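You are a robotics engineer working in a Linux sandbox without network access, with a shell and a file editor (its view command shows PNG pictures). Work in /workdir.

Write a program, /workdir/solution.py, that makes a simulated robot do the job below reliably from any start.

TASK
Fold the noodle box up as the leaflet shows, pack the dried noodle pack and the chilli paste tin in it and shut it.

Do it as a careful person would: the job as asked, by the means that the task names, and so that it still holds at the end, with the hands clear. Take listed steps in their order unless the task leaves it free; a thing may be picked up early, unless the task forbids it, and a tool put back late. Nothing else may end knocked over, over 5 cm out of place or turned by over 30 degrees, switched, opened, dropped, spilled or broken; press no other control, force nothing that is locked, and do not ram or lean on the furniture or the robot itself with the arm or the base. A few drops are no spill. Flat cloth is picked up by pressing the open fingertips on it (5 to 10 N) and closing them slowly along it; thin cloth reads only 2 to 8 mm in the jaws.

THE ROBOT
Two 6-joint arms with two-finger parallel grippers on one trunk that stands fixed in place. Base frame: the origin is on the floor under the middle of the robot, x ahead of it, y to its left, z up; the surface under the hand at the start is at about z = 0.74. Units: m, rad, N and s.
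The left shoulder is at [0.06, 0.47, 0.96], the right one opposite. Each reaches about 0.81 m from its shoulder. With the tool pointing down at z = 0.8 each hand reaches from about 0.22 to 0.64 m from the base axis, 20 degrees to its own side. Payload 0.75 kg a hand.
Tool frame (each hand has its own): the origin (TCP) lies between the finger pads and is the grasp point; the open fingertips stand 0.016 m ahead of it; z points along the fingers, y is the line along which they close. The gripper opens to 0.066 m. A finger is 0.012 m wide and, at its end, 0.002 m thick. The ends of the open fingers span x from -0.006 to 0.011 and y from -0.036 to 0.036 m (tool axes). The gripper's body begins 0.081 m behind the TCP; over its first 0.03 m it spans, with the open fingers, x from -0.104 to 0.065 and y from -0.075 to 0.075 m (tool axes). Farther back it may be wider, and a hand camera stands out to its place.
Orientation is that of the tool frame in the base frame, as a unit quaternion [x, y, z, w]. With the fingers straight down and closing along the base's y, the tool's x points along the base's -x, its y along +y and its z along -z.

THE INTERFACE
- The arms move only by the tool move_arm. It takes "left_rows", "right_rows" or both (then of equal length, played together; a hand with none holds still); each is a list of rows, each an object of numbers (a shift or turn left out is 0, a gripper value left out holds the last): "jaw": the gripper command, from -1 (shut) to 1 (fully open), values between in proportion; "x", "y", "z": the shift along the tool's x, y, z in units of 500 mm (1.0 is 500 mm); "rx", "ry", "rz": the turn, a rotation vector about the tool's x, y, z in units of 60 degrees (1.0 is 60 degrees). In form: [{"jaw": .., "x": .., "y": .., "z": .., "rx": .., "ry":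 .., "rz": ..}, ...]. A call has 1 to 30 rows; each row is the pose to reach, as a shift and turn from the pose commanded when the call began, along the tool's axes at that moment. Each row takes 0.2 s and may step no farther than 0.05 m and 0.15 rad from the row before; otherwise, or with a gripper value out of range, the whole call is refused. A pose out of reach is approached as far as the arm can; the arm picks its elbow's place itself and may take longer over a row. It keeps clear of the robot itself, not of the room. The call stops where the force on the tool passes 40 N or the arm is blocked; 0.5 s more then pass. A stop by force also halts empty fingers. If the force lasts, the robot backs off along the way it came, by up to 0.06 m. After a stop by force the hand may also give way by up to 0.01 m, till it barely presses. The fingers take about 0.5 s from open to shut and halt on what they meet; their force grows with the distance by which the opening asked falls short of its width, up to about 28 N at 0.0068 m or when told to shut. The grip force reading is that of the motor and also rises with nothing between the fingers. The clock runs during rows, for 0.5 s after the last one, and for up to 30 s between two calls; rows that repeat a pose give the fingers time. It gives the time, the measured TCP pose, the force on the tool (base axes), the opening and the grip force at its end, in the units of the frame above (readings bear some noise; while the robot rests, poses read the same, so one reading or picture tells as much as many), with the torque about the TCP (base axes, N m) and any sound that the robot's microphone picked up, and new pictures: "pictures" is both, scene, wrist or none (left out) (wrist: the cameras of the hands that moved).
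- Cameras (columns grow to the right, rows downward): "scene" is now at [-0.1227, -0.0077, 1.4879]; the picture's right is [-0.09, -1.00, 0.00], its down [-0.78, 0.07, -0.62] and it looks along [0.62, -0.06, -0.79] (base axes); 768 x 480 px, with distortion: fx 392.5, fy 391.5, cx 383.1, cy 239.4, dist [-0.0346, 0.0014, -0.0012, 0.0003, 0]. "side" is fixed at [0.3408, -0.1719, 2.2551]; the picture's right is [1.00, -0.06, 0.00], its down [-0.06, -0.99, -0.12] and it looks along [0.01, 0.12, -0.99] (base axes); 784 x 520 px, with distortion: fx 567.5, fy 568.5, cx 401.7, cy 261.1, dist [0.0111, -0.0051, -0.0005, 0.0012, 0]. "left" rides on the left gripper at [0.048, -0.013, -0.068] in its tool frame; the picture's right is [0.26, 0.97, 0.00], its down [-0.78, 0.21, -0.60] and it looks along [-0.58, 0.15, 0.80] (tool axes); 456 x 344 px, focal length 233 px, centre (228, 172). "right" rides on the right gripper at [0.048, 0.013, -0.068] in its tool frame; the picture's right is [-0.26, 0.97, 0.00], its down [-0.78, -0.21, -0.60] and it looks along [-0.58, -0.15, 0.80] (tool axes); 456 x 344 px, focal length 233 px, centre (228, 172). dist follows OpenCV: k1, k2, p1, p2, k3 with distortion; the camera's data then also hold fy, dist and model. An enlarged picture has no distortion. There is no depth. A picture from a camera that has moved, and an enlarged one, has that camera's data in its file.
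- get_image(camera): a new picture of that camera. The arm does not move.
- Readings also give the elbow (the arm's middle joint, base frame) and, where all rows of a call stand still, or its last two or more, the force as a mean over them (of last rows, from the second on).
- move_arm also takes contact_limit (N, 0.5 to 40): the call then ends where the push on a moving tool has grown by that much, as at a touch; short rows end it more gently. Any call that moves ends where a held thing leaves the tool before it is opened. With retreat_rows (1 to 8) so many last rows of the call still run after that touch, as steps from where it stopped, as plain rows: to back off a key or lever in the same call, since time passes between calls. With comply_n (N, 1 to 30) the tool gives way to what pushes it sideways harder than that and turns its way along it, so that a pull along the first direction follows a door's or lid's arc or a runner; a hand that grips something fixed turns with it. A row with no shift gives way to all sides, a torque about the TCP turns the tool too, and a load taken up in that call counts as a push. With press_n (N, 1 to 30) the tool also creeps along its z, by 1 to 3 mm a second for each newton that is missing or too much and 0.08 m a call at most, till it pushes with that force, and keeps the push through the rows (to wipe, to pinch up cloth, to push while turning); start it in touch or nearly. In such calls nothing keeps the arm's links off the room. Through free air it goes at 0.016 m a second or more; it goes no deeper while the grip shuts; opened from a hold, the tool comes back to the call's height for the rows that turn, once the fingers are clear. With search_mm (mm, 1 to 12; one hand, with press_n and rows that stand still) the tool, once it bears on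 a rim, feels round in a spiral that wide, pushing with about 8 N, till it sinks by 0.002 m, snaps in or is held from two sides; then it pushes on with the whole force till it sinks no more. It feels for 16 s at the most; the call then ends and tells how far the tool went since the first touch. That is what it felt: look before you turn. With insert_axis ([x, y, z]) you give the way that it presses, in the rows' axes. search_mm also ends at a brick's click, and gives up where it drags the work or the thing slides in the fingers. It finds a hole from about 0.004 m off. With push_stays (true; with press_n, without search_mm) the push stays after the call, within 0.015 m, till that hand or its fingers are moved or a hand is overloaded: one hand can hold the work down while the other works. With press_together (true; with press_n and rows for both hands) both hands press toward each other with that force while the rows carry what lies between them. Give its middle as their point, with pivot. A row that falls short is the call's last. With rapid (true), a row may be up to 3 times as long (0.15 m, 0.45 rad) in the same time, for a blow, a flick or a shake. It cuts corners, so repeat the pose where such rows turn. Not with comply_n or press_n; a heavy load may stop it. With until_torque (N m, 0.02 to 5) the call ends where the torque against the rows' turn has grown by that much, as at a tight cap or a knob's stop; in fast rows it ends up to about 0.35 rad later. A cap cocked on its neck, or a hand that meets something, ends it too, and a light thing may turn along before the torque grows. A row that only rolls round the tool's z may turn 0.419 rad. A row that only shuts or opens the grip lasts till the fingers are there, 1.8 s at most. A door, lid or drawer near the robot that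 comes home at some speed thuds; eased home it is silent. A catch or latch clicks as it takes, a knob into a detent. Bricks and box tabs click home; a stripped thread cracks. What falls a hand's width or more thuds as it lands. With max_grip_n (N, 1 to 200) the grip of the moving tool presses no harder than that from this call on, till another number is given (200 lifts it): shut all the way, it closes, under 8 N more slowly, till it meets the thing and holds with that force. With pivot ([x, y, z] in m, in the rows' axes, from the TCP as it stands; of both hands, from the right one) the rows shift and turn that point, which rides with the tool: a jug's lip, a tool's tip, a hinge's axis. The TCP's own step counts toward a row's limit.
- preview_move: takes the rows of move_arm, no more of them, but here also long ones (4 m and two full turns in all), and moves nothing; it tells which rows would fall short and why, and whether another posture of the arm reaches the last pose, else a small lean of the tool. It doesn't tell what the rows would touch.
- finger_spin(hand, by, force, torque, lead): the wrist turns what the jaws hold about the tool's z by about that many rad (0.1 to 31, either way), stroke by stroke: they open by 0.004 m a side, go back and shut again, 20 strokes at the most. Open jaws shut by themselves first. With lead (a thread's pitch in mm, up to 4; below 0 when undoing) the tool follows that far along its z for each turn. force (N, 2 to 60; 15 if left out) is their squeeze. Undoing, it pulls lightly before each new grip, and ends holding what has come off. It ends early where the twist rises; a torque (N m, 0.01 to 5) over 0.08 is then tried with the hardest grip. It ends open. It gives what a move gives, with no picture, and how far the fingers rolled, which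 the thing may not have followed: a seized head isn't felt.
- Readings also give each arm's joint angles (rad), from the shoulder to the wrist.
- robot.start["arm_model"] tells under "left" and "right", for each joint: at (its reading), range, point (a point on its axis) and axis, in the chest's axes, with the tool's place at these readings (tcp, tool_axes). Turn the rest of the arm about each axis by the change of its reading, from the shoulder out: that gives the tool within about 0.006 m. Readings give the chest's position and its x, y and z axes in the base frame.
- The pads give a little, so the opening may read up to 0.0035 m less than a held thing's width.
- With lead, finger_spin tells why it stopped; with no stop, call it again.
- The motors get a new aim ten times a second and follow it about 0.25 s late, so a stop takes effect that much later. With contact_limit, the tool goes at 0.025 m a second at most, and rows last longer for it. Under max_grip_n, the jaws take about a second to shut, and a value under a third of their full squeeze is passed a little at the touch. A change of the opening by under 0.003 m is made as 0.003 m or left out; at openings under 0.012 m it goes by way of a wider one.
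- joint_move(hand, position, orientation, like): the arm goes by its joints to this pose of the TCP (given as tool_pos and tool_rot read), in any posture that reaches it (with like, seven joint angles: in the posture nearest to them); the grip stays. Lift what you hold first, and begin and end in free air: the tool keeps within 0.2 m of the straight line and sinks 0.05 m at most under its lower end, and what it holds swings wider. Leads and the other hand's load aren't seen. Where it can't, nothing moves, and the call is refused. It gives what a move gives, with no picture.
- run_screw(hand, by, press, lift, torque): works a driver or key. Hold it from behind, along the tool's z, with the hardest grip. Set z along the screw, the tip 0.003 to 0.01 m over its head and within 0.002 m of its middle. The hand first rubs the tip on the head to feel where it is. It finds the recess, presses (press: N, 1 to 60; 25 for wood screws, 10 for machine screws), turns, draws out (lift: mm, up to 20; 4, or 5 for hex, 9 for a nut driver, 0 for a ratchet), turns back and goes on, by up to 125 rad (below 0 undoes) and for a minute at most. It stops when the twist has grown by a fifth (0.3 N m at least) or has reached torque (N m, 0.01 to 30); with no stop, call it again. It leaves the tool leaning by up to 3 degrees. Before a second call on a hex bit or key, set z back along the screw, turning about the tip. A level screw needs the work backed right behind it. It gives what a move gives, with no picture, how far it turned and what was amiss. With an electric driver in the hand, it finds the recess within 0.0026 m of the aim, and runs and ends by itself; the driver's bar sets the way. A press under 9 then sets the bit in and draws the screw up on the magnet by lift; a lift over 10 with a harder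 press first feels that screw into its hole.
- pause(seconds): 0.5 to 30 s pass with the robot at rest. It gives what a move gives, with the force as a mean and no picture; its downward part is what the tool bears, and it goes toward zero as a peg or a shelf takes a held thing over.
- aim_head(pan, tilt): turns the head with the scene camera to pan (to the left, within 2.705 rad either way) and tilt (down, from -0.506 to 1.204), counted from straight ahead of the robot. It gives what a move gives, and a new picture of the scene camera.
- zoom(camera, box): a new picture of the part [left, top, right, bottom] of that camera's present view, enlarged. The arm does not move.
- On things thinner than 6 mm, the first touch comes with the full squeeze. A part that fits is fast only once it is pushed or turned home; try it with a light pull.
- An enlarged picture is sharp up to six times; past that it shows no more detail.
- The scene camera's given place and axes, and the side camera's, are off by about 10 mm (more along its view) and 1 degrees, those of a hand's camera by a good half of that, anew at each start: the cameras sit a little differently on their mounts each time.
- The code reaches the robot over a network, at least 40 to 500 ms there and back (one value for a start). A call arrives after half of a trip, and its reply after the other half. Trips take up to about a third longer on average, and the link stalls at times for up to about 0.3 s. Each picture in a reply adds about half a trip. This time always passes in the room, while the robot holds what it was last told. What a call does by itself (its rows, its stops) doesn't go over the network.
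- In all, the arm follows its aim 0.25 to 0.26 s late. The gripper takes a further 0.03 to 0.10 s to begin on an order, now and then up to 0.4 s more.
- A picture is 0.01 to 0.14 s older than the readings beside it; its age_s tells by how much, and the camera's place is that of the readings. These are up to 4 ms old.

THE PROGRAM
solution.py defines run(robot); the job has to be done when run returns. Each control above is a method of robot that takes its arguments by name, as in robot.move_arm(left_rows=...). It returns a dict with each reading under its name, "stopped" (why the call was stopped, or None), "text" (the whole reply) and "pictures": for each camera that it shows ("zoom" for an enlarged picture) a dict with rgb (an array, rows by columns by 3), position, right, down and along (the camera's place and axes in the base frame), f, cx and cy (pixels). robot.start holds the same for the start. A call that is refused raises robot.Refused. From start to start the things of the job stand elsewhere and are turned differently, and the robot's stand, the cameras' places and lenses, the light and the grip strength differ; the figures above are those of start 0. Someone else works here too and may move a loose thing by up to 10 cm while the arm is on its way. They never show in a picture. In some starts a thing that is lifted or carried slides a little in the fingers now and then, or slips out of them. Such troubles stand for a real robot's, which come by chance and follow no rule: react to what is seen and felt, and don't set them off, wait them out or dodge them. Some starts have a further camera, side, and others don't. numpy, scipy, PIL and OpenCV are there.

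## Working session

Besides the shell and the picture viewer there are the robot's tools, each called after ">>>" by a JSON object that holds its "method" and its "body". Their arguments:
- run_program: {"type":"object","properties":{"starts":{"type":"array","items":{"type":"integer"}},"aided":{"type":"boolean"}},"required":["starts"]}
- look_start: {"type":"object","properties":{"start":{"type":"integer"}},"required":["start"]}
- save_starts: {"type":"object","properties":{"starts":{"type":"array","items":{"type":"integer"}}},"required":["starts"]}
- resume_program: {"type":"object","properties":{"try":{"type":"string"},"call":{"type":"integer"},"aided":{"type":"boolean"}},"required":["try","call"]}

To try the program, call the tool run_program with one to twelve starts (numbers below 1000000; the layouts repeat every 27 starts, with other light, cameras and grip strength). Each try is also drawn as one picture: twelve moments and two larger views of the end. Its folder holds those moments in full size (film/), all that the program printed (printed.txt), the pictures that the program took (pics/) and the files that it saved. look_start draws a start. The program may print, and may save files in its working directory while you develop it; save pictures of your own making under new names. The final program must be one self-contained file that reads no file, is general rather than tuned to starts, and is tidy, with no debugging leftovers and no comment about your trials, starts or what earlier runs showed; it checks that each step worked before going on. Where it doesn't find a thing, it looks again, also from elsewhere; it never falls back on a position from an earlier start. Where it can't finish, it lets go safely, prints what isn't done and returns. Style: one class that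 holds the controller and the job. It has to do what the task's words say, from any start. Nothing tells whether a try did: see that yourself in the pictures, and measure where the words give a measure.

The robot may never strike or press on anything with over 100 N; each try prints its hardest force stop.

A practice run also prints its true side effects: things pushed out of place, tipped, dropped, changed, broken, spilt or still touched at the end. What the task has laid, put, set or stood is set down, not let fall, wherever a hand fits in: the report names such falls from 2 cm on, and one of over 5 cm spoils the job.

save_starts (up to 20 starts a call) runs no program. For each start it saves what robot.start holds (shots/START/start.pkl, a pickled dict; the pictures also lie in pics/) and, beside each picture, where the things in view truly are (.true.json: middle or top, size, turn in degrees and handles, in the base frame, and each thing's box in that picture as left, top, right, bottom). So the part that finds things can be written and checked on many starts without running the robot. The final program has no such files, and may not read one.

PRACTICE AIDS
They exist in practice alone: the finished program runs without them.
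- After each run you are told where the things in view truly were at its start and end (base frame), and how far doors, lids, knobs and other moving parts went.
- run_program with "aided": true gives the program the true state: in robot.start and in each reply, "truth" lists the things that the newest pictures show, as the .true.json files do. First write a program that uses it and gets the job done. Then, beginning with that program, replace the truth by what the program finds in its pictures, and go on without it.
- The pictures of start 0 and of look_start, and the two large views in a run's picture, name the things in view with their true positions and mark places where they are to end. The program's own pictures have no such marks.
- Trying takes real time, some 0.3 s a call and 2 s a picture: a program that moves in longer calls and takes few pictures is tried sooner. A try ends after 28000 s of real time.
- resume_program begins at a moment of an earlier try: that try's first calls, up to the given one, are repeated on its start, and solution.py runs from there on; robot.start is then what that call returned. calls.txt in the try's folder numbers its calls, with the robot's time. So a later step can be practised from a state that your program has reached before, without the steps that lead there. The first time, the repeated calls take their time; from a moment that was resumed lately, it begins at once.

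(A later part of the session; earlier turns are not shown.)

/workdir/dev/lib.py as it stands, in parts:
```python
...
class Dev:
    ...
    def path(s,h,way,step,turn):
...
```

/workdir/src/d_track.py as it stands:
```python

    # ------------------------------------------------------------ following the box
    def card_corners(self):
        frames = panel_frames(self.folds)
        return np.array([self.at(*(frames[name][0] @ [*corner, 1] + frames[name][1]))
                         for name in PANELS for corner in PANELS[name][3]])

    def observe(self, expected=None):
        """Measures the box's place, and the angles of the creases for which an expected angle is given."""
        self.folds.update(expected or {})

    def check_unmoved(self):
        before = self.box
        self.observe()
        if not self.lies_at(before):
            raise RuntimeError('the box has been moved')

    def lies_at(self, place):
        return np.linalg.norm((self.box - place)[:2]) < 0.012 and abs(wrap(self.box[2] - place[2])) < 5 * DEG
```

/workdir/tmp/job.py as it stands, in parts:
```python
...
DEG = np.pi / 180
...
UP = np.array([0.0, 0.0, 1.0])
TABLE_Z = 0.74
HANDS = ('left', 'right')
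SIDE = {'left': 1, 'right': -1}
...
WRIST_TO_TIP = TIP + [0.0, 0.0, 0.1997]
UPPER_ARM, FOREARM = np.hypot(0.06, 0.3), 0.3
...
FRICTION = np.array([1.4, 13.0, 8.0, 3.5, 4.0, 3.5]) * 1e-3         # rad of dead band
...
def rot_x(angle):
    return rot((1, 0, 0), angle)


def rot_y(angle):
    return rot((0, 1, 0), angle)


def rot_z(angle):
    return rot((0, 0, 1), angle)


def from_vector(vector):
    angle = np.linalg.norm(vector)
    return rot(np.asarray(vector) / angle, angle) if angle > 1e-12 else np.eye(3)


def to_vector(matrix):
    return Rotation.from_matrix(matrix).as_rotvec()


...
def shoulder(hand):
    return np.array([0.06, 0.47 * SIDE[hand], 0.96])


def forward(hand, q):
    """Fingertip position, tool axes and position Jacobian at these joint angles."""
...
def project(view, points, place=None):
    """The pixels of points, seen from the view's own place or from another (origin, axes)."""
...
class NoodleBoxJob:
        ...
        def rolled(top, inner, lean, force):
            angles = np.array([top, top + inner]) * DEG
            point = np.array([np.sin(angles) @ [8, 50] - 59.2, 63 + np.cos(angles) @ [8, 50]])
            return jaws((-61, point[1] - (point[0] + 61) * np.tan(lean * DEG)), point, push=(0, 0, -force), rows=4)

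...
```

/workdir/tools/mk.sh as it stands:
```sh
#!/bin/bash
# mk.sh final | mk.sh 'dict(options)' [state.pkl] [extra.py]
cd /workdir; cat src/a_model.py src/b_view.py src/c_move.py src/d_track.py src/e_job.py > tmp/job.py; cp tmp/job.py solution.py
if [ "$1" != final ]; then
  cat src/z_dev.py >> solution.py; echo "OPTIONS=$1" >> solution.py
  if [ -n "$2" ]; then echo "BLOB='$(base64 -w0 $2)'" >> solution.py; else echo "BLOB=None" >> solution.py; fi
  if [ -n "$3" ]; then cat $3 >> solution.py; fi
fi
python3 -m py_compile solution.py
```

```bash
cd /workdir; sed -n 330,640p src/e_job.py; cat src/z_dev.py; cat tmp/x.py
```

```text
        self.move({hand: [self.tongue_grip(0, a, rows=2) for a in np.linspace(54, 120, 9)]})
        self.call('pause', seconds=7)
        self.move({hand: [self.tongue_grip(0, a, rows=2) for a in (105, 90, 75)] +
                   [self.tongue_grip(0, 75, 20, 8, rows=3), dict(rows=2), self.tongue_grip(30, 75, 20, 35)]})

    def raise_back(self, x=52):
        """Gets a finger under the lid beside the tongue, stands the back wall up and lets it spring back open."""
        hand = self.back_hand

        def under(angle, radius, **more):
            point = (x, 61.2 + radius * np.cos(angle * DEG), 6 + (radius - 5) * np.sin(angle * DEG))
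            return self.finger(point, self.tool(180, 0, np.interp(angle, (10, 70), (-45, -25))), 50, (0, 1), **more)

        self.get_under(under(0, 215), under(0, 168))
        self.move({hand: [under(a, 166, rows=2) for a in np.linspace(5, 95, 9)]})
        self.call('pause', seconds=6)
        self.move({hand: [under(a, 166, rows=2) for a in (80, 65, 50, 42)] + [under(46, 230)]})

    def raise_lid(self):
        """Bends the tongue and raises the back wall with the lid, while the front hand holds the tray."""
        self.bring_to(0)
        self.take_wall()
        self.move({self.front_hand: [self.wall_grip(gap=26, rows=2), self.wall_grip(rows=4)]})
        for step, expected, least in ((self.fold_tongue, {'tongue': 67}, 50), (self.raise_back, {'back': 43}, 25)):
            name, = expected
            for _ in range(3):
                if self.folds[name] > least:
                    break
                step()
                self.rest(self.back_hand)
                self.observe(expected)
            if self.folds[name] <= least:
                raise RuntimeError(f'the crease of the {name} takes no set')
        self.move({self.front_hand: [self.wall_grip(rows=3), self.wall_grip(gap=26, rows=3)]})
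        self.leave_wall()
        self.rest(self.front_hand)

    def on_lid(self, wall, lid, radius, **more):
        """A waypoint for the back hand's fingertips on the outside of the lid."""
        angles = np.array([wall, wall + lid, wall + lid - 90]) * DEG
        point = (0, 61.2 + np.cos(angles) @ [64.2, radius, 2.5], 1 + np.sin(angles) @ [64.2, radius, 2.5])
        return self.finger(point, self.tool(180, 0, -50), 10, (0, 1), **more)

    def guide(self, y, z, force=0.0, **more):
        """A waypoint at which one finger backs the front wall and the other stands over the slot's outer rim."""
        axes, gap = self.frame() @ rot_z(8.5 * DEG) @ self.frame().T @ self.tool(270, 24, 16), 30
        corner = axes @ [5.5, np.sign(axes[2, 1]) * gap / 2, 0] * MM
        return dict(at=self.at(0, y, z) - corner, axes=axes, gap=gap, push=self.frame() @ [0, force, 0], **more)

    def shut(self):
        """One hand brings the lid down, the other steers the tongue into its slot and then presses the lid home."""
        self.bring_to(PACKING_ASIDE)
        front, back, wall, lid = self.front_hand, self.back_hand, self.folds['back'], self.folds['lid']

        def press(y, z, force=0.0, **more):
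            return self.finger((12, y, z), self.tool(180, 0, 75), 0, push=(0, 0, -force), **more)

        self.move({front: [self.guide(-100, 130)], back: [self.on_lid(wall - 13, lid, 185)]})
        self.check_unmoved()
        self.move({front: [self.guide(-80, 58), self.guide(-63, 58, rows=4)], back: [self.on_lid(wall - 13, lid, 105)]})
        self.move({back: [self.on_lid(a, lid, np.interp(lid, (0, 70), (100, 78)), rows=2) for a in np.linspace(wall, 88, 4)]})
        self.move({back: [self.on_lid(90, a, np.interp(a, (0, 70), (95, 78)), rows=4) for a in np.linspace(lid, 71, 6)[1:]]})
        self.folds.update(back=90, lid=70)
        self.observe()
        self.move({front: [self.guide(-80, 58, rows=2), self.guide(-80, 73, rows=2), self.guide(-70, 73, rows=2),
                           self.guide(-58, 68, 0.8, rows=5), dict(rows=2)], back: [self.on_lid(90, 71, 78, rows=4)]})
        self.move({back: [self.on_lid(90, a, 78, rows=3) for a in (75, 79, 83, 87)]})
        self.move({front: [self.guide(-90, 68, rows=4), self.guide(-130, 110), press(-130, 110)]})
        self.folds.update(tongue=84)
        self.observe({'lid': 86})
        if self.folds['lid'] > 82:
            self.move({front: [press(-38, 95), press(-38, 78, rows=3), press(-38, 70, 8, rows=5), dict(rows=3)]})
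        away = self.pose(back)[0] - 0.04 * self.pose(back)[1][:, 2]
        self.move({back: [dict(at=away, rows=4), self.on_lid(45, 0, 230)]})
        self.move({front: [press(-130, 110)] if self.folds['lid'] <= 82 else
                   [press(-38, 74, rows=3), press(-42, 90, rows=3), press(-130, 110)]})
        self.rest(*HANDS)
        self.call('pause', seconds=8)
        self.observe({'back': 90, 'lid': 89})
        if self.folds['lid'] < 86:
            raise RuntimeError('the lid does not stay shut')

    # ------------------------------------------------------------ the goods
    def find_item(self, item):
        """Looks for an item on the table and in the box, then with the head turned; returns its (x, y, turn)."""
        z = TABLE_Z + (item.size[2] - item.patch[2] / 2) * MM
        for pan in (None, 0.6, -0.6):
            view = self.look_round() if pan is None else self.head_view(
                self.call('aim_head', pan=pan, tilt=0.85)['pictures']['scene'])
            found = spot_item(view, item, z, (0.15, 0.7, -0.7, 0.7), self.white)
            if found:
                break
        if pan is not None:
            self.scene = self.head_view(self.call('aim_head', pan=0.0, tilt=0.95)['pictures']['scene'])
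        if not found:
            raise RuntimeError(f'the {item.name} is nowhere to be seen')
        return found[0] * [1, 1, item is PACK]

    def spot_close(self, hand, item, place):
        """Where the hand's camera sees the item near this place, or None."""
        area = (place[0] - 0.13, place[0] + 0.13, place[1] - 0.13, place[1] + 0.13)
        found = spot_item(self.hand_view(hand), item, TABLE_Z + (item.size[2] - 1) * MM, area, self.white)
        return found and found[0] * [1, 1, item is PACK]

    def hand_for(self, place):
        return 'left' if place[1] > self.box[1] else 'right'

    def choose_grip(self, hand, item, place, goals, rim=0.0):
        """The least awkward grip that serves at the item's place and at one of the goals (x, y, turn) behind a rim.

        Returns the hand's attitudes there and the goal, or None."""
        def best(places, grip, lowest):
            options = []
            for x, y, turn in places:
                tip, axes = np.array([x, y, TABLE_Z + GRIP_HEIGHT * MM]), rot_z(turn) @ grip
                cost = max(self.strain(hand, tip + lift * UP, axes) for lift in (0, 0.1))
                clear = (HAND_BODY @ axes[2]).min() / MM + GRIP_HEIGHT > lowest
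                options.append((cost if clear else np.inf, axes, (x, y, turn)))
            return min(options, key=lambda option: option[0])

        grips = []
        for lean in range(0, 41, 4):
            for spin in (0, 180):
                take = best([place + [0, 0, turn * DEG] for turn in item.turns], attitude(0, lean, spin), 10)
                put = best(goals, attitude(0, lean, spin), rim + 6)
                grips.append((take[0] + put[0] + 0.03 * lean, take[1], put[1], put[2]))
        cost, *grip = min(grips, key=lambda option: option[0])
        return grip if np.isfinite(cost) else None

    def pick_up(self, hand, item, place, goals, rim):
        """Homes in on the item with the hand's camera and grips it; returns the attitude and place to set it down."""
        for looks in range(5):
            grip = self.choose_grip(hand, item, place, goals, rim)
            if not grip:
                raise RuntimeError(f'the {item.name} is out of reach')
            tip, axes = np.array([*place[:2], TABLE_Z + GRIP_HEIGHT * MM]), grip[0]
            high = tip + 0.19 * UP
            self.move({hand: [dict(at=high, axes=self.within_reach(hand, high, axes))] * (looks == 0) +
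                       [dict(at=tip - 0.075 * axes[:, 2], axes=axes, gap=OPEN), dict(rows=3)]})
            aimed, place = place, self.spot_close(hand, item, place)
            if place is None:
                raise RuntimeError(f'the {item.name} has been moved')
            turn = wrap(2 * (place[2] - aimed[2])) / 2
            if np.linalg.norm((place - aimed)[:2]) < 0.008 and abs(turn) < 8 * DEG:
                break
        tip, axes = np.array([*place[:2], tip[2]]), rot_z(turn) @ axes
        extra = np.zeros(3)
        for height in (0.03, 0.024):
            self.move({hand: [dict(at=tip + extra - height * axes[:, 2], axes=axes, rows=3), dict(rows=2)]})
            extra += 0.7 * (tip - height * axes[:, 2] - self.pose(hand)[0])
        seen = self.spot_close(hand, item, place)
        if seen is None or np.linalg.norm((seen - place)[:2]) > 0.012:
            raise RuntimeError(f'the {item.name} has been moved')
        self.move({hand: [dict(at=tip + extra, rows=4), dict(rows=2)]})
        self.move({hand: [dict(gap=0, rows=6)]}, max_grip_n=15)
        if abs(self.opening(hand) - item.size[1]) > 5:
            raise RuntimeError(f'the fingers missed the {item.name}')
        return grip[1:]

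    def carry(self, item, place, goals, rim=0.0):
        """Carries an item to one of the goals, low over the table or over the rim of the box, and sets it down."""
        hand = self.hand_for(place)
        axes, goal = self.pick_up(hand, item, place, goals, rim)
        down = np.array([*goal[:2], TABLE_Z + (GRIP_HEIGHT + 2 * (rim > 0)) * MM])
        over, height = down + (rim + 35) * MM * UP, rim + 40
        across = []
        if rim and hand == self.back_hand:
            height = (self.card_corners()[:, 2].max() - TABLE_Z) / MM + 40
            across = [dict(at=self.at(0, 170, height), axes=axes), dict(at=self.at(0, 50, 150))]
        try:
            self.move({hand: [dict(self.rise(hand, 25), rows=3), self.rise(hand, height)] + across +
                       [dict(at=over, axes=axes), dict(rows=2)]}, carrying=True)
            if abs(self.opening(hand) - item.size[1]) > 5:
                raise RuntimeError(f'the {item.name} has slipped')
            extra = (over - self.pose(hand)[0]) * [0.7, 0.7, 0]
            self.move({hand: [dict(at=down + extra + 0.018 * UP, rows=5), dict(at=down + extra, push=[0, 0, -2], rows=5),
                              dict(rows=2)]}, carrying=True)
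        except RuntimeError:
            if self.opening(hand) > item.size[1] - 5:
                self.set_down(hand)
            raise
        self.move({hand: [dict(gap=item.size[1] + 9, rows=3), dict(at=down + 0.02 * UP, push=[0, 0, 0], rows=3),
                          dict(at=over)] + across[::-1]}, max_grip_n=200)
        self.rest(hand)

    def set_down(self, hand):
        """Lowers what a hand still holds onto whatever is below it."""
        tip = self.pose(hand)[0]
        self.move({hand: [dict(at=[tip[0], tip[1], TABLE_Z + GRIP_HEIGHT * MM])]}, contact_limit=6)

    def in_the_way(self, item, place):
        """Whether an item at this place would meet the sliding blank, or the hand that works on the lid's end."""
        hull = cv2.convexHull(np.array(OUTLINE, np.float32))
        boxes = self.track_to(self.work_place(SIDES_ASIDE), (0, 100))[::3]
        boxes += [self.work_place(aside) for aside in range(-70, SIDES_ASIDE + 30, 20)]
        along = (item.size[0] - item.size[1]) / 2 * MM * rot_z(place[2])[:, 0]
        points = [np.array([*place[:2], TABLE_Z]) + s * along for s in (-1, 0, 1)]
        return any(cv2.pointPolygonTest(hull, tuple(((point - self.at(0, 0, 0, box)) @ self.frame(box) / MM)[:2]), True)
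                   > -0.7 * item.size[1] - 12 for box in boxes for point in points)

    def places_in_box(self, item):
        return [(*self.at(*item.place)[:2], self.box[2] + heading * DEG) for heading in item.headings]

    def put_aside(self, item, place):
        """Moves an item to free table beside the box; one too near the robot's stand is only drawn out from there."""
        spots = [(x, y * np.sign(place[1] - self.box[1]), 0) for y in (0.44, 0.48, 0.52) for x in (0.42, 0.46)]
        x, y, _ = next((spot for spot in spots if not self.in_the_way(item, spot)), spots[-1])
        hand, goals = self.hand_for(place), [(x, y, turn * DEG) for turn in item.turns]
        if place[0] > 0.3 or self.choose_grip(hand, item, place, goals):
            return self.carry(item, place, goals)
        top = np.array([*place[:2], TABLE_Z + item.size[2] * MM])
        self.move({hand: [dict(at=top + [0.04, 0, 0.1], axes=attitude(180, 30, 0), gap=12), dict(at=top + 0.01 * UP),
                          dict(at=top, push=[0, 0, -5], rows=4), dict(at=top + [0.12, 0, 0], push=[2, 0, -5], rows=14)]})
        self.let_up(hand)
        self.rest(hand)

    def clear_work_place(self):
        """Moves the goods aside where they lie on the blank or in the way of the work."""
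        self.observe()
        for item in (PACK, TIN):
            place = self.find_item(item)
            if self.in_the_way(item, place):
                self.put_aside(item, place)
                if self.in_the_way(item, self.find_item(item)):
                    raise RuntimeError(f'the {item.name} is still in the way')
        self.observe()

    def is_packed(self, item):
        """Whether the head's camera sees the item lying flat on the box's floor."""
        middle = self.at(0, 0, 2 + item.size[2] - item.patch[2] / 2)
        area = (middle[0] - 0.13, middle[0] + 0.13, middle[1] - 0.13, middle[1] + 0.13)
        found = spot_item(self.look_at(middle, 0.13), item, middle[2], area, self.white)
        if not found:
            return False
        x, y, _ = self.local(np.array([*found[0][:2], TABLE_Z]))
        turn = (found[0][2] - self.box[2]) * (item is PACK)
        half = np.abs(rot_z(turn)[:2, :2]) @ item.size[:2] / 2
        return abs(x) + half[0] < 89 + 8 and -52 - 8 < y - half[1] and y + half[1] < 60 + 4

    def pack(self):
        """Lays the noodles along the back of the box and the tin in front of them."""
        self.bring_to(PACKING_ASIDE)
        for item in (PACK, TIN):
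            if self.is_packed(item):
                continue
            place = self.find_item(item)
            for _ in range(2):
                if not self.choose_grip(self.hand_for(place), item, place, self.places_in_box(item), RIM):
                    self.put_aside(item, place)
                    place = self.find_item(item)
            self.check_unmoved()
            self.carry(item, place, self.places_in_box(item), RIM)
            self.observe()
            if not self.is_packed(item):
                raise RuntimeError(f'the {item.name} does not lie in the box')

    # ------------------------------------------------------------ the job
    def stages(self):
        return [('finding the blank', self.calibrate),
                ('clearing the work place', self.clear_work_place),
                ('lifting the sides off the table', self.prise_sides),
                ('standing the sides up', self.raise_sides),
                ('folding in the front ears', lambda: self.fold_ears(-1)),
                ('folding in the back ears', lambda: self.fold_ears(1)),
                ('rolling the front wall over', self.fold_front),
                ('raising the back wall and the lid', self.raise_lid),
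                ('packing the noodles and the tin', self.pack),
                ('shutting the lid', self.shut)]

    def recover(self):
        """Takes the hands away after a step has gone wrong, and looks how things stand."""
        for _ in range(3):
            try:
                self.withdraw()
                if self.found_at:
                    self.observe(dict(self.folds))
                return
            except RuntimeError as trouble:
                print('While drawing back:', trouble)

    def run(self):
        stages = self.stages()
        for index, (name, stage) in enumerate(stages):
            for _ in range(4):
                try:
                    stage()
                    break
                except RuntimeError as trouble:
                    print(f'While {name}: {trouble}')
                    self.recover()
            else:
                print('Not done:', ', '.join(name for name, _ in stages[index:]))
                return
        print('The box is folded, packed and shut.')


def run(robot):
    NoodleBoxJob(robot).run()


# ================================================================ development only
import pickle, sys, copy, base64, time
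np.set_printoptions(precision=4,suppress=True,linewidth=170)
NAMES={'side-':'left side','side+':'right side','front ear-':'left front ear','front ear+':'right front ear','back ear-':'left back ear','back ear+':'right back ear','front':'front wall','top':'wall top','inner':'inner wall','back':'back wall','lid':'lid','tongue':'lid tongue'}
SHORT={'side-':'S-','side+':'S+','front ear-':'F-','front ear+':'F+','back ear-':'B-','back ear+':'B+','front':'FW','top':'WT','inner':'IW','back':'BW','lid':'LID','tongue':'TG'}
class Dev(NoodleBoxJob):
    use_truth=True; first=0; last=99
    def __init__(s,robot):
        s.truth={}; s.n=0; s.T=np.zeros(3); s.records=[]; s.zooms=0; s.old={}; s.logf=open('log.txt','a')
        for t in robot.start.get('truth') or []: s.truth[t['name']]=t
        super().__init__(robot)
    def log(s,*a,loud=False):
        print(*a,file=s.logf,flush=True)
        if loud: print(*a)
    def call(s,control,**a):
        r=super().call(control,**a); s.n+=1; s.zooms+=control=='zoom'
        for t in r.get('truth') or []: s.truth[t['name']]=t
        for l in r.get('text','').split('\n'):
            if l and control in('move_arm','joint_move','pause') and not l.startswith(('clock','left_','right_','chest','head pan','stops so','left joints allow','right joints allow')) and 'times; it has' not in l: s.log('   TXT',s.n,l[:200])
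        return r
    def true_box(s):
        t=s.truth; b=t['noodle box']; c=np.array(b['centre'][:2]); yaw=b['yaw']*DEG
        if 'noodle box left side' in t and 'noodle box right side' in t:
            d=np.array(t['noodle box right side']['pivot'])-t['noodle box left side']['pivot']; y2=np.arctan2(d[1],d[0])
            if abs(wrap(y2-yaw))<0.8*DEG: yaw+=np.clip(wrap(y2-yaw),-.5*DEG,.5*DEG)
        return np.array([*c,yaw])
    def mapped(s,t): return np.array([*(rot_z(s.T[2])[:2,:2]@t[:2]+s.T[:2]),t[2]+s.T[2]])
    def now(s,n):
        if s.mirror<0: n=n.translate(str.maketrans('+-','-+'))
        return s.truth.get('noodle box '+NAMES[n],{}).get('now',0)
    def angles(s):
        o=[]
        for k,v in SHORT.items():
            a=s.now(k)
            if abs(a-s.old.get(k,0))>1.2: o.append(f"{v}={a:.{int(abs(a)<5)}f}"); s.old[k]=a
        return ' '.join(o)
    def calibrate(s):
        super().calibrate()
        s.log(f'cal misfit {s.misfit:.2f} mirror {s.mirror}',loud=True)
        if s.truth:
            t=s.true_box(); a=wrap(s.box[2]-t[2]); s.T=np.array([*(s.box[:2]-rot_z(a)[:2,:2]@t[:2]),a]); s.log('box vs truth',((s.box-t)[:2]*1000).round(1),round(a/DEG,2),loud=True)
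    def move(s,ways,**o):
        try: super().move(ways,**o)
        finally:
            f=sys._getframe(1); t=f"[{s.n}] {f.f_code.co_name}:{f.f_lineno}"
            for h in ways:
                p=s.local(s.pose(h)[0]); e=p-s.local(s.aim[h][0])
                t+=f" {h[0]} {p[0]:.0f} {p[1]:.0f} {p[2]:.1f} e {e[0]:.0f} {e[1]:.0f} {e[2]:.0f} g{s.opening(h):.0f}"
            if s.truth and s.found_at:
                b=s.mapped(s.true_box()); d=s.local(np.array([*b[:2],TABLE_Z])); tl=s.truth['noodle box']['tilt']
                t+=f" |box {d[0]:.0f} {d[1]:.0f} {wrap(b[2]-s.box[2])/DEG:.1f}"+(f" tilt {tl}" if tl else '')+' '+s.angles()
            s.log(t,'F',*[f"{np.linalg.norm(s.reading[h+'_contact_force']):.0f}" for h in HANDS])
    def look_at(s,points,margin):
        s.last_view=super().look_at(points,margin); return s.last_view
    def observe(s,expected=None):
        before=s.box.copy(); prior=dict(s.folds); f=sys._getframe(1); t0=time.process_time()
        if s.use_truth:
            s.folds.update(expected or {}); s.look_at(s.card_corners(),0.04)
        else: super().observe(expected)
        t=f"[{s.n}] OBS {f.f_code.co_name}:{f.f_lineno} {time.process_time()-t0:.1f}s"
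        if s.truth:
            b=s.mapped(s.true_box()); A={k:s.now(k) for k in NAMES}; v=copy.copy(s.last_view); v.image=None
            s.records.append(dict(zoom=s.zooms,n=s.n,view=v.__dict__,before=before,prior=prior,expected=expected,box=b,folds=A,mirror=s.mirror,white=s.white,tag=f.f_code.co_name,tilt=s.truth['noodle box']['tilt']))
            pickle.dump(s.records,open('records.pkl','wb'))
            if s.use_truth:
                s.box=b; s.folds.update({k:A[k] for k in expected or {}})
            d=s.local(np.array([*b[:2],TABLE_Z])); t+=f" err {d[0]:.1f} {d[1]:.1f} {wrap(b[2]-s.box[2])/DEG:.1f} "+' '.join(f"{SHORT[k]}={s.folds[k]:.0f}({A[k]:.0f})" for k in expected or {})
        else: t+=' '+' '.join(f"{SHORT[k]}={s.folds[k]:.0f}" for k in expected or {})
        s.log(t,f"moved {np.linalg.norm((s.box-before)[:2])*1000:.0f}",getattr(s,'quality',''))
    def item_error(s,item,p):
        if p is None or item.name not in s.truth: return p
        t=s.truth[item.name]; q=s.mapped(np.array([*t['centre'][:2],t['yaw']*DEG]))
        return f"at {p.round(3)} err {((p-q)[:2]*1000).round(1)} {wrap(2*(p[2]-q[2]))/2/DEG*(item is PACK):.1f} z {t['centre'][2]} tilt {t['tilt']}"
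    def find_item(s,item):
        p=super().find_item(item); s.log(f'[{s.n}] find',item.name,s.item_error(item,p)); return p
    def spot_close(s,hand,item,place):
        p=super().spot_close(hand,item,place); s.log(f'[{s.n}] close',item.name,s.item_error(item,p)); return p
    def is_packed(s,item):
        p=super().is_packed(item); t=s.truth.get(item.name)
        s.log(f'[{s.n}] packed',item.name,p,t and (s.local(np.array([*s.mapped(np.array([*t['centre'][:2],0]))[:2],t['centre'][2]])).round(0),t['yaw'],t['tilt'])); return p
    def stages(s):
        def wrapped(i,name,f):
            def g():
                s.log(f'[{s.n}] STAGE {i} {name}'); s.save(i); f()
                if s.truth and i in(3,5,6,7,9): print(f'[{s.n}]',i,' '.join(f"{SHORT[k]}={s.now(k):.0f}" for k in {3:['side+','side-'],5:['side+','side-','front ear+','front ear-','back ear+','back ear-'],6:['front','top','inner'],7:['back','lid','tongue'],9:list(SHORT)}[i]))
            return g
        return [(n,wrapped(i,n,f)) for i,(n,f) in enumerate(super().stages()) if s.first<=i<=s.last]
    def save(s,name):
        if s.scene is None: return
        d={k:v for k,v in s.__dict__.items() if k not in ('robot','reading','logf','records','last_view','zooms','first','last','use_truth')}
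        v=copy.copy(s.scene); v.image=np.zeros(v.image.shape[:2]+(0,)); d['scene']=v
        pickle.dump(d,open(f'state_{name}_{s.n}.pkl','wb'))
    def load(s,blob):
        d=pickle.loads(base64.b64decode(blob)); d['old']={}; s.__dict__.update(d)
def run(robot):
    s=Dev(robot)
    if BLOB: s.load(BLOB)
    s.__dict__.update(OPTIONS); s.run()

POSES=[[(100, -130, 180, 70, -10, 45), (50, -30, 90, 70, 5, 45), (110, -150, 190, 10, -15, 10), (-140, -150, 70, 70, 15, 40), (-110, -100, 190, 40, -10, -10), (20, -220, 100, 110, 35, 40), (50, -70, 90, 70, -10, 10), (10, -210, 70, 30, -30, 0), (140, 40, 180, 50, -35, 0), (130, -140, 190, 160, 20, 10), (30, 50, 170, 180, 10, 40), (100, -100, 180, 210, -15, 40), (-90, -90, 120, 240, 30, 30), (10, 50, 190, 310, -25, 45), (70, -10, 120, 240, -10, 5), (-80, -200, 190, 310, 0, 35), (80, -220, 120, 20, -20, 45), (-60, -210, 80, 10, -20, 40), (140, -70, 140, 220, -30, 10), (90, 0, 110, 250, -25, -30)], [(50, 130, 190, 20, 0, 0), (20, 130, 70, 280, 0, -45), (-110, 270, 180, 340, -35, -15), (90, 30, 180, 0, -30, -30), (-40, 40, 150, 280, 0, -40), (-40, 270, 130, 260, 25, -40), (130, 220, 120, 270, 25, -20), (140, 150, 100, 210, -5, -40), (130, 220, 150, 270, -15, -25), (100, 220, 190, 280, -25, 15), (60, 280, 190, 190, -10, -40), (-120, 230, 150, 190, 15, -45), (130, 210, 150, 320, -30, -30), (120, 150, 140, 260, -15, 35), (40, 130, 160, 200, 20, -10), (120, 40, 140, 180, 5, -30), (-30, 280, 110, 40, -15, -45), (140, 0, 130, 150, -10, -5), (140, 50, 150, 160, -25, -20), (-90, 150, 120, 40, 5, -45)]]
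class Cal(Dev):
    data=[]
    def match_flat(s,view,reach):
        m=super().match_flat(view,reach); v=copy.copy(view); v.image=None
        s.data.append(dict(kind='view',view=v.__dict__,match=m,truth=s.true_box(),slack=s.slack.get(view.hand),n=s.n,q=view.hand and s.reading[view.hand+'_joint angles'],F=view.hand and s.reading[view.hand+'_contact_force']))
        return m
    def collect(s):
        s.bring_to(SIDES_ASIDE); s.observe()
        s.match_flat(s.look_at(s.card_corners(),0.03),20)
        for hand,poses,touch in zip((s.front_hand,s.back_hand),POSES,(
            [(135,-25,s.side_attitude(1)),(-135,-25,s.side_attitude(-1)),(0,-170,s.tool(180,-10,9)),(0,-92,s.tool(90,0,42)),(0,-20,s.tool(180,-15,1)),(70,-70,s.tool(180,0,0))],
            [(-18,-22,s.tool(270,0,-42)),(0,92,s.tool(270,0,-42)),(0,230,s.tool(180,0,-45)),(0,230,s.tool(180,0,10)),(70,130,s.tool(180,0,0)),(-70,140,s.tool(180,-20,0))])):
            for p in poses:
                s.move({hand:[dict(at=s.at(*p[:3]),axes=s.tool(*p[3:]),gap=OPEN),dict(rows=2)]})
                s.match_flat(s.hand_view(hand),30)
            s.rest(hand)
            for x,y,axes in touch:
                s.move({hand:[s.finger((x,y,60),axes,0),s.finger((x,y,12),axes,0),s.finger((x,y,0),axes,0,push=(0,0,-4),rows=4),dict(rows=2)]})
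                s.data.append(dict(kind='touch',hand=hand,joints=s.joints(hand),q=s.reading[hand+'_joint angles'],F=s.reading[hand+'_contact_force'],slack=s.slack[hand],truth=s.true_box(),aim=s.aim[hand],gap=s.opening(hand),z=s.finger_place(hand,0)[2]))
                s.move({hand:[s.finger((x,y,12),axes,0,rows=3),s.finger((x,y,60),axes,0)]})
            s.rest(hand)
        print('touch z',[round(float(d['z'])-2,1) for d in s.data if d['kind']=='touch'],'views',sum(d['match'] is not None for d in s.data if d['kind']=='view'))
        pickle.dump(dict(data=s.data,mirror=s.mirror,offset=s.offset,mount=s.mount,head=s.head_error),open('cal.pkl','wb'))
    def stages(s): return super().stages()[:2]+[('collect',s.collect)]
def run(robot): Cal(robot).run()
```

```bash
cd /workdir; tools/mk.sh final; cat > tools/calan.py <<'EOF'
import sys,pickle; sys.path.insert(0,'/workdir/tmp')
from job import *
np.set_printoptions(precision=2,suppress=True,linewidth=200)
def load(n):
    d=pickle.load(open(f'/workdir/runs/051_start{n}/cal.pkl','rb'))
    V=[]
    for x in d['data']:
        if x['kind']=='view' and x['match'] is not None:
            v=SimpleNamespace(**x['view']); v.truth=x['truth']; v.slack=x['slack']; v.match=x['match']; v.n=x['n']; v.q=x['q']; v.F=x['F']; V.append(v)
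    return d,V
def pnp(v,box):
    own,found,normal=v.match; P=own@rot_z(box[2]).T+[box[0],box[1],TABLE_Z]
    f=lambda e:((project(v,P,(v.origin+e[:3],from_vector(e[3:])@v.axes))-found)*normal).sum(1)
    r=least_squares(f,np.zeros(6)); J=r.jac; C=np.linalg.inv(J.T@J+1e-6*np.eye(6))*0.3**2
    return r.x,np.std(r.fun),np.sqrt(np.diag(C))
if __name__=='__main__':
    d,V=load(int(sys.argv[1]))
    for v in V[:15]:
        e,s,sd=pnp(v,v.truth)
        print(v.n,v.hand,len(v.match[0]),f'{s:.2f}',e[:3]*1000,e[3:]/DEG,'sd',sd[:3]*1000,sd[3:]/DEG)
EOF
python3 tools/calan.py 0; python3 tools/calan.py 1; ls runs/051_start9 runs/051_start9/pics | head -50
```

```text
4 None 277 0.39 [1.13 3.9  5.26] [ 0.92  0.76 -0.14] sd [0.26 0.45 0.23] [0.02 0.02 0.02]
6 left 154 0.54 [  2.75 -11.39   5.99] [ 2.85 -2.17 -1.69] sd [0.44 0.36 0.22] [0.06 0.08 0.04]
7 right 219 0.37 [-8.64  9.19 -3.38] [ 0.37 -1.89  1.8 ] sd [0.32 0.21 0.17] [0.04 0.04 0.03]
9 left 210 0.43 [ -1.   -12.63  -6.65] [ 1.4  -3.06 -2.96] sd [0.18 0.14 0.12] [0.02 0.04 0.02]
10 right 239 0.40 [-11.16   5.79  -3.21] [ 0.32 -2.45  1.7 ] sd [0.3  0.07 0.21] [0.03 0.05 0.02]
12 left 96 0.39 [  1.62  -6.58 -12.26] [ 2.59 -3.71 -2.35] sd [0.39 0.32 0.2 ] [0.07 0.11 0.03]
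13 right 130 0.28 [-5.63  9.8  -2.9 ] [ 0.49 -2.19  1.74] sd [0.47 0.18 0.22] [0.04 0.1  0.03]
15 left 111 0.33 [ 2.48 -9.22 -8.  ] [-0.1  -3.62 -4.33] sd [0.33 0.53 0.38] [0.06 0.11 0.1 ]
16 right 133 0.29 [-8.09 11.13 -2.42] [ 0.61 -1.04  2.5 ] sd [0.44 0.29 0.2 ] [0.05 0.07 0.04]
18 left 213 0.47 [ -4.07  -8.67 -10.49] [ 2.77 -3.09 -2.  ] sd [0.19 0.13 0.15] [0.03 0.04 0.02]
19 right 211 0.34 [-8.87  6.23 -3.34] [-0.09 -2.53  1.12] sd [0.24 0.09 0.13] [0.03 0.04 0.02]
21 left 227 0.39 [ -2.9  -10.97  -6.63] [ 1.88 -2.99 -2.58] sd [0.16 0.14 0.13] [0.03 0.03 0.02]
22 right 231 0.40 [-10.24   3.04  -2.17] [ 0.32 -2.75  1.43] sd [0.22 0.11 0.2 ] [0.03 0.04 0.02]
24 None 277 0.39 [1.19 4.21 5.37] [ 0.91  0.76 -0.15] sd [0.26 0.45 0.23] [0.02 0.02 0.02]
39 None 342 0.41 [-17.43   1.55  -0.15] [-0.01 -0.    0.89] sd [0.18 0.36 0.2 ] [0.02 0.02 0.01]
4 None 335 0.39 [ 8.48  0.75 -4.19] [-1.19 -0.03 -0.56] sd [0.19 0.33 0.23] [0.02 0.02 0.01]
6 left 298 0.31 [-2.48  3.33 -6.85] [-0.79  0.45 -0.62] sd [0.16 0.17 0.18] [0.03 0.03 0.02]
7 right 253 0.46 [ 9.54  0.78 -2.38] [0.73 2.16 0.04] sd [0.21 0.16 0.12] [0.03 0.04 0.02]
9 left 260 0.33 [ 5.82  3.5  -6.4 ] [-0.61 -0.29 -0.22] sd [0.16 0.08 0.2 ] [0.03 0.03 0.02]
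10 right 222 0.44 [ 3.86  3.67 -2.75] [ 0.36  1.68 -0.46] sd [0.18 0.14 0.1 ] [0.02 0.03 0.02]
12 left 160 0.34 [-5.38  0.22 -6.06] [-1.16  0.2  -0.73] sd [0.25 0.16 0.21] [0.03 0.06 0.02]
13 right 99 0.41 [10.58 -8.05 -4.75] [1.56 1.72 0.31] sd [0.67 0.72 0.63] [0.12 0.19 0.1 ]
15 left 164 0.31 [-3.    1.71 -7.98] [-0.38  0.9  -0.26] sd [0.13 0.16 0.23] [0.03 0.04 0.03]
16 right 119 0.34 [15.2  -7.33 -1.94] [ 0.27  1.92 -0.61] sd [0.28 0.5  0.25] [0.07 0.05 0.07]
18 left 236 0.33 [ 0.88  3.06 -8.29] [-1.21 -0.42 -0.48] sd [0.26 0.09 0.13] [0.02 0.04 0.03]
19 right 222 0.50 [ 7.95  4.64 -1.25] [1.69 1.73 0.32] sd [0.19 0.12 0.12] [0.03 0.03 0.02]
21 left 226 0.33 [ 5.65  1.37 -6.45] [-1.04 -0.47 -0.25] sd [0.25 0.12 0.3 ] [0.04 0.04 0.02]
22 right 208 0.48 [-0.51  3.83 -4.83] [ 0.55  1.74 -0.33] sd [0.28 0.16 0.23] [0.04 0.04 0.03]
24 None 335 0.39 [ 8.37  0.55 -4.37] [-1.18 -0.04 -0.55] sd [0.19 0.33 0.23] [0.02 0.02 0.01]
53 None 342 0.42 [ 1.37 -2.02 -0.05] [-0.05 -0.    0.6 ] sd [0.17 0.35 0.2 ] [0.02 0.02 0.01]
runs/051_start9:
calls.txt
film
film.png
log.txt
pics
printed.txt
records.pkl
solution.py
state_1_25.pkl
state_1_44.pkl

runs/051_start9/pics:
000_left.json
000_left.png
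000_right.json
000_right.png
000_scene.json
000_scene.png
000_side.json
000_side.png
003_scene.json
003_scene.png
004_zoom.json
004_zoom.png
006_left.json
006_left.png
007_right.json
007_right.png
010_left.json
010_left.png
011_right.json
011_right.png
014_left.json
014_left.png
015_right.json
015_right.png
017_left.json
017_left.png
018_right.json
018_right.png
021_left.json
021_left.png
022_right.json
022_right.png
024_left.json
024_left.png
025_right.json
025_right.png
028_zoom.json
```

```bash
cd /workdir; cat > tools/calan2.py <<'EOF'
from calan import *
def chain(hand,q,dh=None):
    m=-SIDE[hand]
    waist=rot_z(m*q[0]); upper=waist@rot_y(q[1]); elbow=shoulder(hand)+upper@[0.06,0,0.3]
    fore=upper@rot_y(q[2]-np.pi/2); wrist=elbow+fore[:,0]*FOREARM; rolled=fore@rot_x(m*q[3]); bent=rolled@rot_y(q[4])
    axes=bent@rot_x(m*q[5])@rot_y(np.pi/2); tip=wrist+axes@WRIST_TO_TIP
    J=np.array([m*UP,waist[:,1],waist[:,1],m*fore[:,0],rolled[:,1],m*bent[:,0]]); P=np.array([shoulder(hand),shoulder(hand),elbow,wrist,wrist,wrist])
    return tip,axes,J,P,elbow,wrist
def grav(hand,q):
    tip,axes,J,P,elbow,wrist=chain(hand,q)
    masses=[(0.8,(shoulder(hand)+elbow)/2,2),(0.8,(elbow+wrist)/2,3),(0.9,wrist+axes@[0.01,0,0.09],6)]
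    t=np.zeros(6)
    for m,c,k in masses: t[:k]+=(np.cross(c-P[:k],[0,0,-9.81*m])*J[:k]).sum(1)
    return t
def measured(V):
    for v in V:
        own,found,normal=v.match; box=v.truth; P=own@rot_z(box[2]).T+[box[0],box[1],TABLE_Z]
        f=lambda e:((project(v,P,(v.origin+e[:3],from_vector(e[3:])@v.axes))-found)*normal).sum(1)
        r=least_squares(f,np.zeros(6)); v.C=np.linalg.inv(r.jac.T@r.jac+1e-6*np.eye(6))*0.5**2
        v.o=v.origin+r.x[:3]; v.R=from_vector(r.x[3:])@v.axes
def fit(V,hand,terms,show=False):
    W=[v for v in V if v.hand==hand]; late=[v.n>V[14].n for v in W]
    G=np.array([grav(hand,v.joints) for v in W]); S=np.array([v.slack/FRICTION for v in W])
    L=[np.linalg.inv(np.linalg.cholesky(v.C+np.diag([0.0003**2]*3+[0.001**2]*3))) for v in W]
    sp=dict(off=np.full(6,.04),mount=np.r_[[.007]*3,[.012]*3],flex=np.full(6,.02),slack=np.full(6,.01),sign=np.full(6,.01),gain=np.full(6,.02),base=np.r_[[.005]*3,[.01]*3],box=np.r_[.001,.001,.01,.001,.001,.01],sin=np.full(12,.01))
    names=['off','mount','box']+terms; spread=np.concatenate([sp[n] for n in names])
    def split(x):
        x=x*spread; o={n:np.zeros(len(s)) for n,s in sp.items()}; i=0
        for n in names: o[n]=x[i:i+len(sp[n])]; i+=len(sp[n])
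        return o
    def errs(x):
        p=split(x); E=[]
        for v,g,s,l in zip(W,G,S,late):
            q=v.joints+p['off']+p['flex']*g+p['slack']*s+p['sign']*np.tanh(g/0.05)+p['gain']*(v.joints-[0.7,0.4,1.2,0,1.2,0])+p['sin'][:6]*np.sin(v.joints)+p['sin'][6:]*np.cos(v.joints)
            tip,axes,_=forward(hand,q); B=from_vector(p['base'][3:]); tip=shoulder(hand)+B@(tip-shoulder(hand))+p['base'][:3]; axes=B@axes
            o=tip+axes@(v.told[0]+p['mount'][:3]); R=axes@from_vector(p['mount'][3:])@v.told[1]
            b=p['box'][3*l:3*l+3]; c=np.array([*v.truth[:2],0]); Z=rot_z(b[2])
            E.append(np.r_[Z@(v.o-c)+c+[b[0],b[1],0]-o,to_vector(Z@v.R@R.T)])
        return np.array(E)
    r=least_squares(lambda x:np.r_[x,np.concatenate([l@e for l,e in zip(L,errs(x))])],np.zeros(len(spread)),max_nfev=15)
    E=errs(r.x); p=split(r.x)
    print(f'{hand:5s} {str(terms):32s} chi {np.sqrt(np.mean(r.fun[len(spread):]**2)):.2f}',E[:,:3].std(0)*1000,E[:,3:].std(0)/DEG)
    if show:
        for n in names: print('    ',n,p[n]*1000)
    return E,W,G,S,p
if __name__=='__main__':
  for n in sys.argv[1:]:
    d,V=load(int(n)); measured(V); print('start',n,len(V))
    for hand in HANDS:
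        for terms in ([],['flex'],['slack'],['sign'],['gain'],['base'],['sin']): fit(V,hand,terms)
EOF
cd tools; time python3 calan2.py 0 1
```

```text
start 0 55
left  []                               chi 3.79 [1.05 1.38 3.2 ] [0.26 0.39 0.18]
left  ['flex']                         chi 3.70 [1.14 1.22 3.14] [0.26 0.41 0.18]
left  ['slack']                        chi 3.76 [1.09 1.38 3.14] [0.26 0.41 0.17]
left  ['sign']                         chi 3.75 [0.99 1.36 3.19] [0.26 0.38 0.18]
left  ['gain']                         chi 3.72 [1.25 1.24 3.13] [0.26 0.41 0.18]
left  ['base']                         chi 3.33 [0.77 1.14 3.  ] [0.26 0.38 0.18]
left  ['sin']                          chi 3.66 [1.28 1.21 3.05] [0.26 0.42 0.18]
right []                               chi 1.54 [0.93 0.6  1.18] [0.12 0.19 0.08]
right ['flex']                         chi 1.50 [0.91 0.57 1.19] [0.12 0.18 0.08]
right ['slack']                        chi 1.52 [0.91 0.59 1.16] [0.12 0.19 0.08]
right ['sign']                         chi 1.53 [0.91 0.59 1.18] [0.12 0.18 0.08]
right ['gain']                         chi 1.52 [0.93 0.58 1.19] [0.12 0.18 0.08]
right ['base']                         chi 0.96 [0.71 0.34 0.66] [0.11 0.14 0.06]
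right ['sin']                          chi 1.47 [0.94 0.58 1.16] [0.13 0.18 0.09]
start 1 55
left  []                               chi 1.41 [0.8  0.49 0.84] [0.11 0.13 0.09]
left  ['flex']                         chi 1.29 [0.81 0.47 0.81] [0.12 0.13 0.08]
left  ['slack']                        chi 1.40 [0.78 0.49 0.85] [0.11 0.14 0.08]
left  ['sign']                         chi 1.37 [0.79 0.48 0.83] [0.12 0.12 0.08]
left  ['gain']                         chi 1.32 [0.74 0.54 0.79] [0.11 0.12 0.09]
left  ['base']                         chi 1.03 [0.64 0.46 0.78] [0.1  0.13 0.08]
left  ['sin']                          chi 1.30 [0.73 0.54 0.79] [0.11 0.12 0.09]
right []                               chi 1.96 [1.07 0.93 1.66] [0.15 0.17 0.11]
right ['flex']                         chi 1.88 [1.03 0.9  1.6 ] [0.16 0.18 0.11]
right ['slack']                        chi 1.94 [1.06 0.94 1.65] [0.15 0.17 0.11]
right ['sign']                         chi 1.91 [1.04 0.91 1.66] [0.15 0.18 0.11]
right ['gain']                         chi 1.86 [1.02 0.91 1.61] [0.15 0.17 0.12]
right ['base']                         chi 1.13 [0.9  0.92 1.03] [0.15 0.17 0.1 ]
right ['sin']                          chi 1.82 [1.03 0.91 1.57] [0.15 0.17 0.12]
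real	0m21.810s
user	0m21.948s
sys	0m0.052s
```

```bash
cd /workdir/tools; cat > /tmp/t.py <<'EOF'
import sys; sys.path.insert(0,'/workdir/tools')
from calan2 import *
d,V=load(0); measured(V)
E,W,G,S,p=fit(V,'left',['base'],True)
for e,v,g,s in zip(E,W,G,S): print(v.n,len(v.match[0]),e[:3]*1000,e[3:]/DEG,'q',v.joints,'sd',np.sqrt(np.diag(v.C))[:3]*1000)
for n in (0,1,2,25):
    d,V=load(n); measured(V)
    for h in HANDS: fit(V,h,['base'],True)
EOF
python3 /tmp/t.py
```

```text
left  ['base']                         chi 3.33 [0.77 1.14 3.  ] [0.26 0.38 0.18]
     off [ 25.26  18.33 -11.37 -73.85 -28.11  15.71]
     mount [-2.92 -0.93  9.12 -0.93 -9.98 -0.28]
     box [ 0.99  0.2  -4.35 -0.75 -0.18 -2.63]
     base [ -5.99  -0.35   0.21   0.87 -10.77  -1.58]
6 154 [ 1.59 -3.32 14.8 ] [1.09 1.84 0.75] q [ 0.63 -0.11  2.18  0.09  0.87 -0.36] sd [0.73 0.6  0.37]
9 210 [ 0.58 -0.92 -1.15] [-0.2  -0.    0.11] q [ 0.57 -0.06  2.35  0.35  0.46 -1.64] sd [0.31 0.24 0.19]
12 96 [ 1.4  -0.7  -0.39] [-0.02  0.16  0.05] q [0.5  0.13 2.   0.15 0.84 0.41] sd [0.65 0.53 0.34]
15 111 [ 1.46  2.47 -1.27] [-0.48  0.01 -0.37] q [ 0.86 -0.04  2.36 -0.51  0.5   0.92] sd [0.55 0.89 0.63]
18 213 [-0.07 -0.59 -0.72] [-0.04 -0.19  0.06] q [ 0.39  0.19  1.98  0.54  0.95 -1.23] sd [0.31 0.21 0.24]
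21 227 [ 0.09 -0.74 -1.32] [-0.16 -0.09  0.13] q [ 0.54 -0.09  2.26  0.26  0.67 -2.08] sd [0.27 0.23 0.22]
96 132 [-2.3   0.02  0.14] [-0.09 -0.46 -0.05] q [ 0.92  0.51  1.19  0.06  1.47 -2.49] sd [1.09 0.75 0.26]
98 199 [-0.59  1.06 -0.26] [-0.08 -0.05  0.12] q [ 0.65  0.5   1.9   1.37  0.6  -2.1 ] sd [0.22 0.22 0.11]
100 246 [-0.39  0.87 -0.39] [-0.01 -0.07  0.1 ] q [ 0.58  0.2   1.88 -0.34  0.47 -1.75] sd [0.41 0.18 0.33]
102 146 [-0.24 -0.29  0.94] [ 0.16 -0.11  0.  ] q [ 1.21  0.38  1.64 -0.61  0.61 -1.26] sd [0.53 0.52 0.67]
104 143 [ 0.34 -0.64  0.62] [ 0.08 -0.09 -0.02] q [ 0.72  0.67  1.2   0.71  0.87 -1.27] sd [1.91 0.27 0.61]
106 246 [ 0.49 -0.67 -0.27] [ 0.04 -0.04 -0.09] q [ 0.26  0.52  1.62  0.9   1.3  -1.26] sd [0.27 0.11 0.26]
108 199 [-0.28 -0.28 -1.5 ] [-0.12 -0.19 -0.12] q [ 0.67  0.27  1.96  0.69  1.11 -1.08] sd [0.19 0.14 0.39]
110 257 [ 0.03  0.9  -0.84] [-0.12 -0.08 -0.05] q [ 0.92  0.19  2.28  1.51  0.3  -0.83] sd [0.11 0.2  0.2 ]
112 248 [-0.49  1.65 -0.78] [-0.19  0.02 -0.07] q [ 0.95 -0.09  2.32  0.12  0.42 -0.65] sd [0.23 0.36 0.36]
114 330 [-0.29  0.17 -0.52] [ 0.04 -0.1   0.09] q [ 1.15  0.23  1.74 -0.45  1.35 -0.3 ] sd [0.26 0.24 0.3 ]
116 185 [-0.25 -0.47  0.36] [0.06 0.03 0.1 ] q [ 0.47 -0.17  2.35  0.98  0.63 -0.24] sd [0.54 0.28 0.85]
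118 156 [ 0.26 -0.27 -1.28] [-0.06  0.03  0.03] q [ 0.27  0.74  1.15  0.9   1.4  -0.15] sd [0.71 0.28 0.64]
120 224 [ 0.12  2.3  -1.21] [-0.21  0.01 -0.01] q [ 1.15 -0.07  2.43 -1.11  0.37 -0.04] sd [0.21 0.44 0.48]
122 187 [-0.15  0.72 -0.59] [-0.08 -0.12 -0.05] q [ 1.2   0.8   1.01 -0.34  1.9  -0.06] sd [0.23 0.48 0.25]
124 222 [-0.29 -0.13 -0.18] [-0.02 -0.11 -0.05] q [0.75 0.67 1.08 0.44 1.56 0.41] sd [0.25 0.27 0.13]
126 260 [-0.04  0.02 -0.45] [-0.07 -0.09 -0.05] q [0.98 0.45 1.57 0.55 0.79 0.75] sd [0.17 0.23 0.19]
128 205 [-0.24 -0.68 -0.08] [ 0.21  0.01 -0.1 ] q [0.33 0.23 2.25 1.56 0.57 1.67] sd [0.26 0.11 0.22]
130 190 [ 0.82 -0.86  0.44] [0.01 0.11 0.15] q [ 1.22  0.77  0.94 -0.08  1.33  1.85] sd [0.23 0.26 0.26]
132 211 [ 0.85 -0.3  -0.18] [0.02 0.04 0.17] q [ 1.27  0.37  1.67 -0.46  0.76  2.1 ] sd [0.18 0.26 0.32]
134 234 [-0.4  -0.69 -0.62] [-0.   0.  -0.1] q [0.46 0.65 1.4  0.99 0.98 2.44] sd [0.19 0.19 0.18]
left  ['base']                         chi 3.33 [0.77 1.14 3.  ] [0.26 0.38 0.18]
     off [ 25.26  18.33 -11.37 -73.85 -28.11  15.71]
     mount [-2.92 -0.93  9.12 -0.93 -9.98 -0.28]
     box [ 0.99  0.2  -4.35 -0.75 -0.18 -2.63]
     base [ -5.99  -0.35   0.21   0.87 -10.77  -1.58]
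right ['base']                         chi 0.96 [0.71 0.34 0.66] [0.11 0.14 0.06]
     off [ 10.38  14.25  -8.84 -19.14 -32.65 -11.2 ]
     mount [-1.66  6.03  0.63 -0.22  8.71 -1.49]
     box [-0.36  0.17  0.85  0.66 -0.1   4.45]
     base [-7.57 -1.73 -0.66  0.39 -9.12  0.65]
left  ['base']                         chi 1.03 [0.64 0.46 0.78] [0.1  0.13 0.08]
     off [ -6.47  -1.17  -2.63  23.8   -6.71 -27.67]
     mount [ 5.62  0.74  6.21 -0.64  6.66  3.3 ]
     box [ 0.   -0.34 -0.25  0.05  0.31 -2.83]
     base [-1.43  0.86 -0.72 -3.5   3.35  0.4 ]
right ['base']                         chi 1.13 [0.9  0.92 1.03] [0.15 0.17 0.1 ]
     off [-12.49  -6.67  -1.44  34.72  18.46 -21.99]
     mount [-7.   -2.41  6.12 -2.92  0.85 -2.51]
     box [-0.24  0.08 -2.11  0.15 -0.02 -2.49]
     base [ 2.36 -1.45 -0.89  3.39  7.47 -0.78]
left  ['base']                         chi 1.16 [0.74 0.89 0.9 ] [0.13 0.16 0.1 ]
     off [ -3.86  -2.5  -10.4    8.63  44.28  16.89]
     mount [-2.03 -0.66 -2.91 -3.49 -0.76 -1.53]
     box [-0.23  0.05 -1.13  0.06 -0.05  6.79]
     base [ 4.32  0.06 -1.5  -2.19  7.99  0.24]
right ['base']                         chi 0.88 [0.57 0.52 0.6 ] [0.11 0.12 0.08]
     off [  1.48   4.1   -3.77  -1.59 -11.16 -32.52]
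     mount [ 2.8   2.95  0.14 12.8   7.38 -3.62]
     box [ 0.06  0.05 -1.17  0.03 -0.01 -1.23]
     base [-2.28 -0.83 -0.56  2.48 -1.96  0.09]
left  ['base']                         chi 0.91 [0.67 0.5  0.7 ] [0.1  0.13 0.07]
     off [-18.55  10.77  -4.06  60.41   1.48 -12.04]
     mount [ 1.2  -5.64 -2.02  1.86  6.75  2.03]
     box [ 0.03  0.35  1.78 -0.   -0.47  1.1 ]
     base [-0.55  3.02 -1.02 -6.07 -8.4   1.16]
right ['base']                         chi 1.23 [0.73 0.76 1.34] [0.13 0.16 0.07]
     off [  9.74   3.37  -7.24 -31.51  -4.7    3.29]
     mount [ 3.09  0.11 -6.25 -1.6   3.82  0.84]
     box [-0.02  0.15  1.46  0.09 -0.15  4.52]
     base [-1.83 -0.07 -0.78 -0.98 -0.01  0.61]
```

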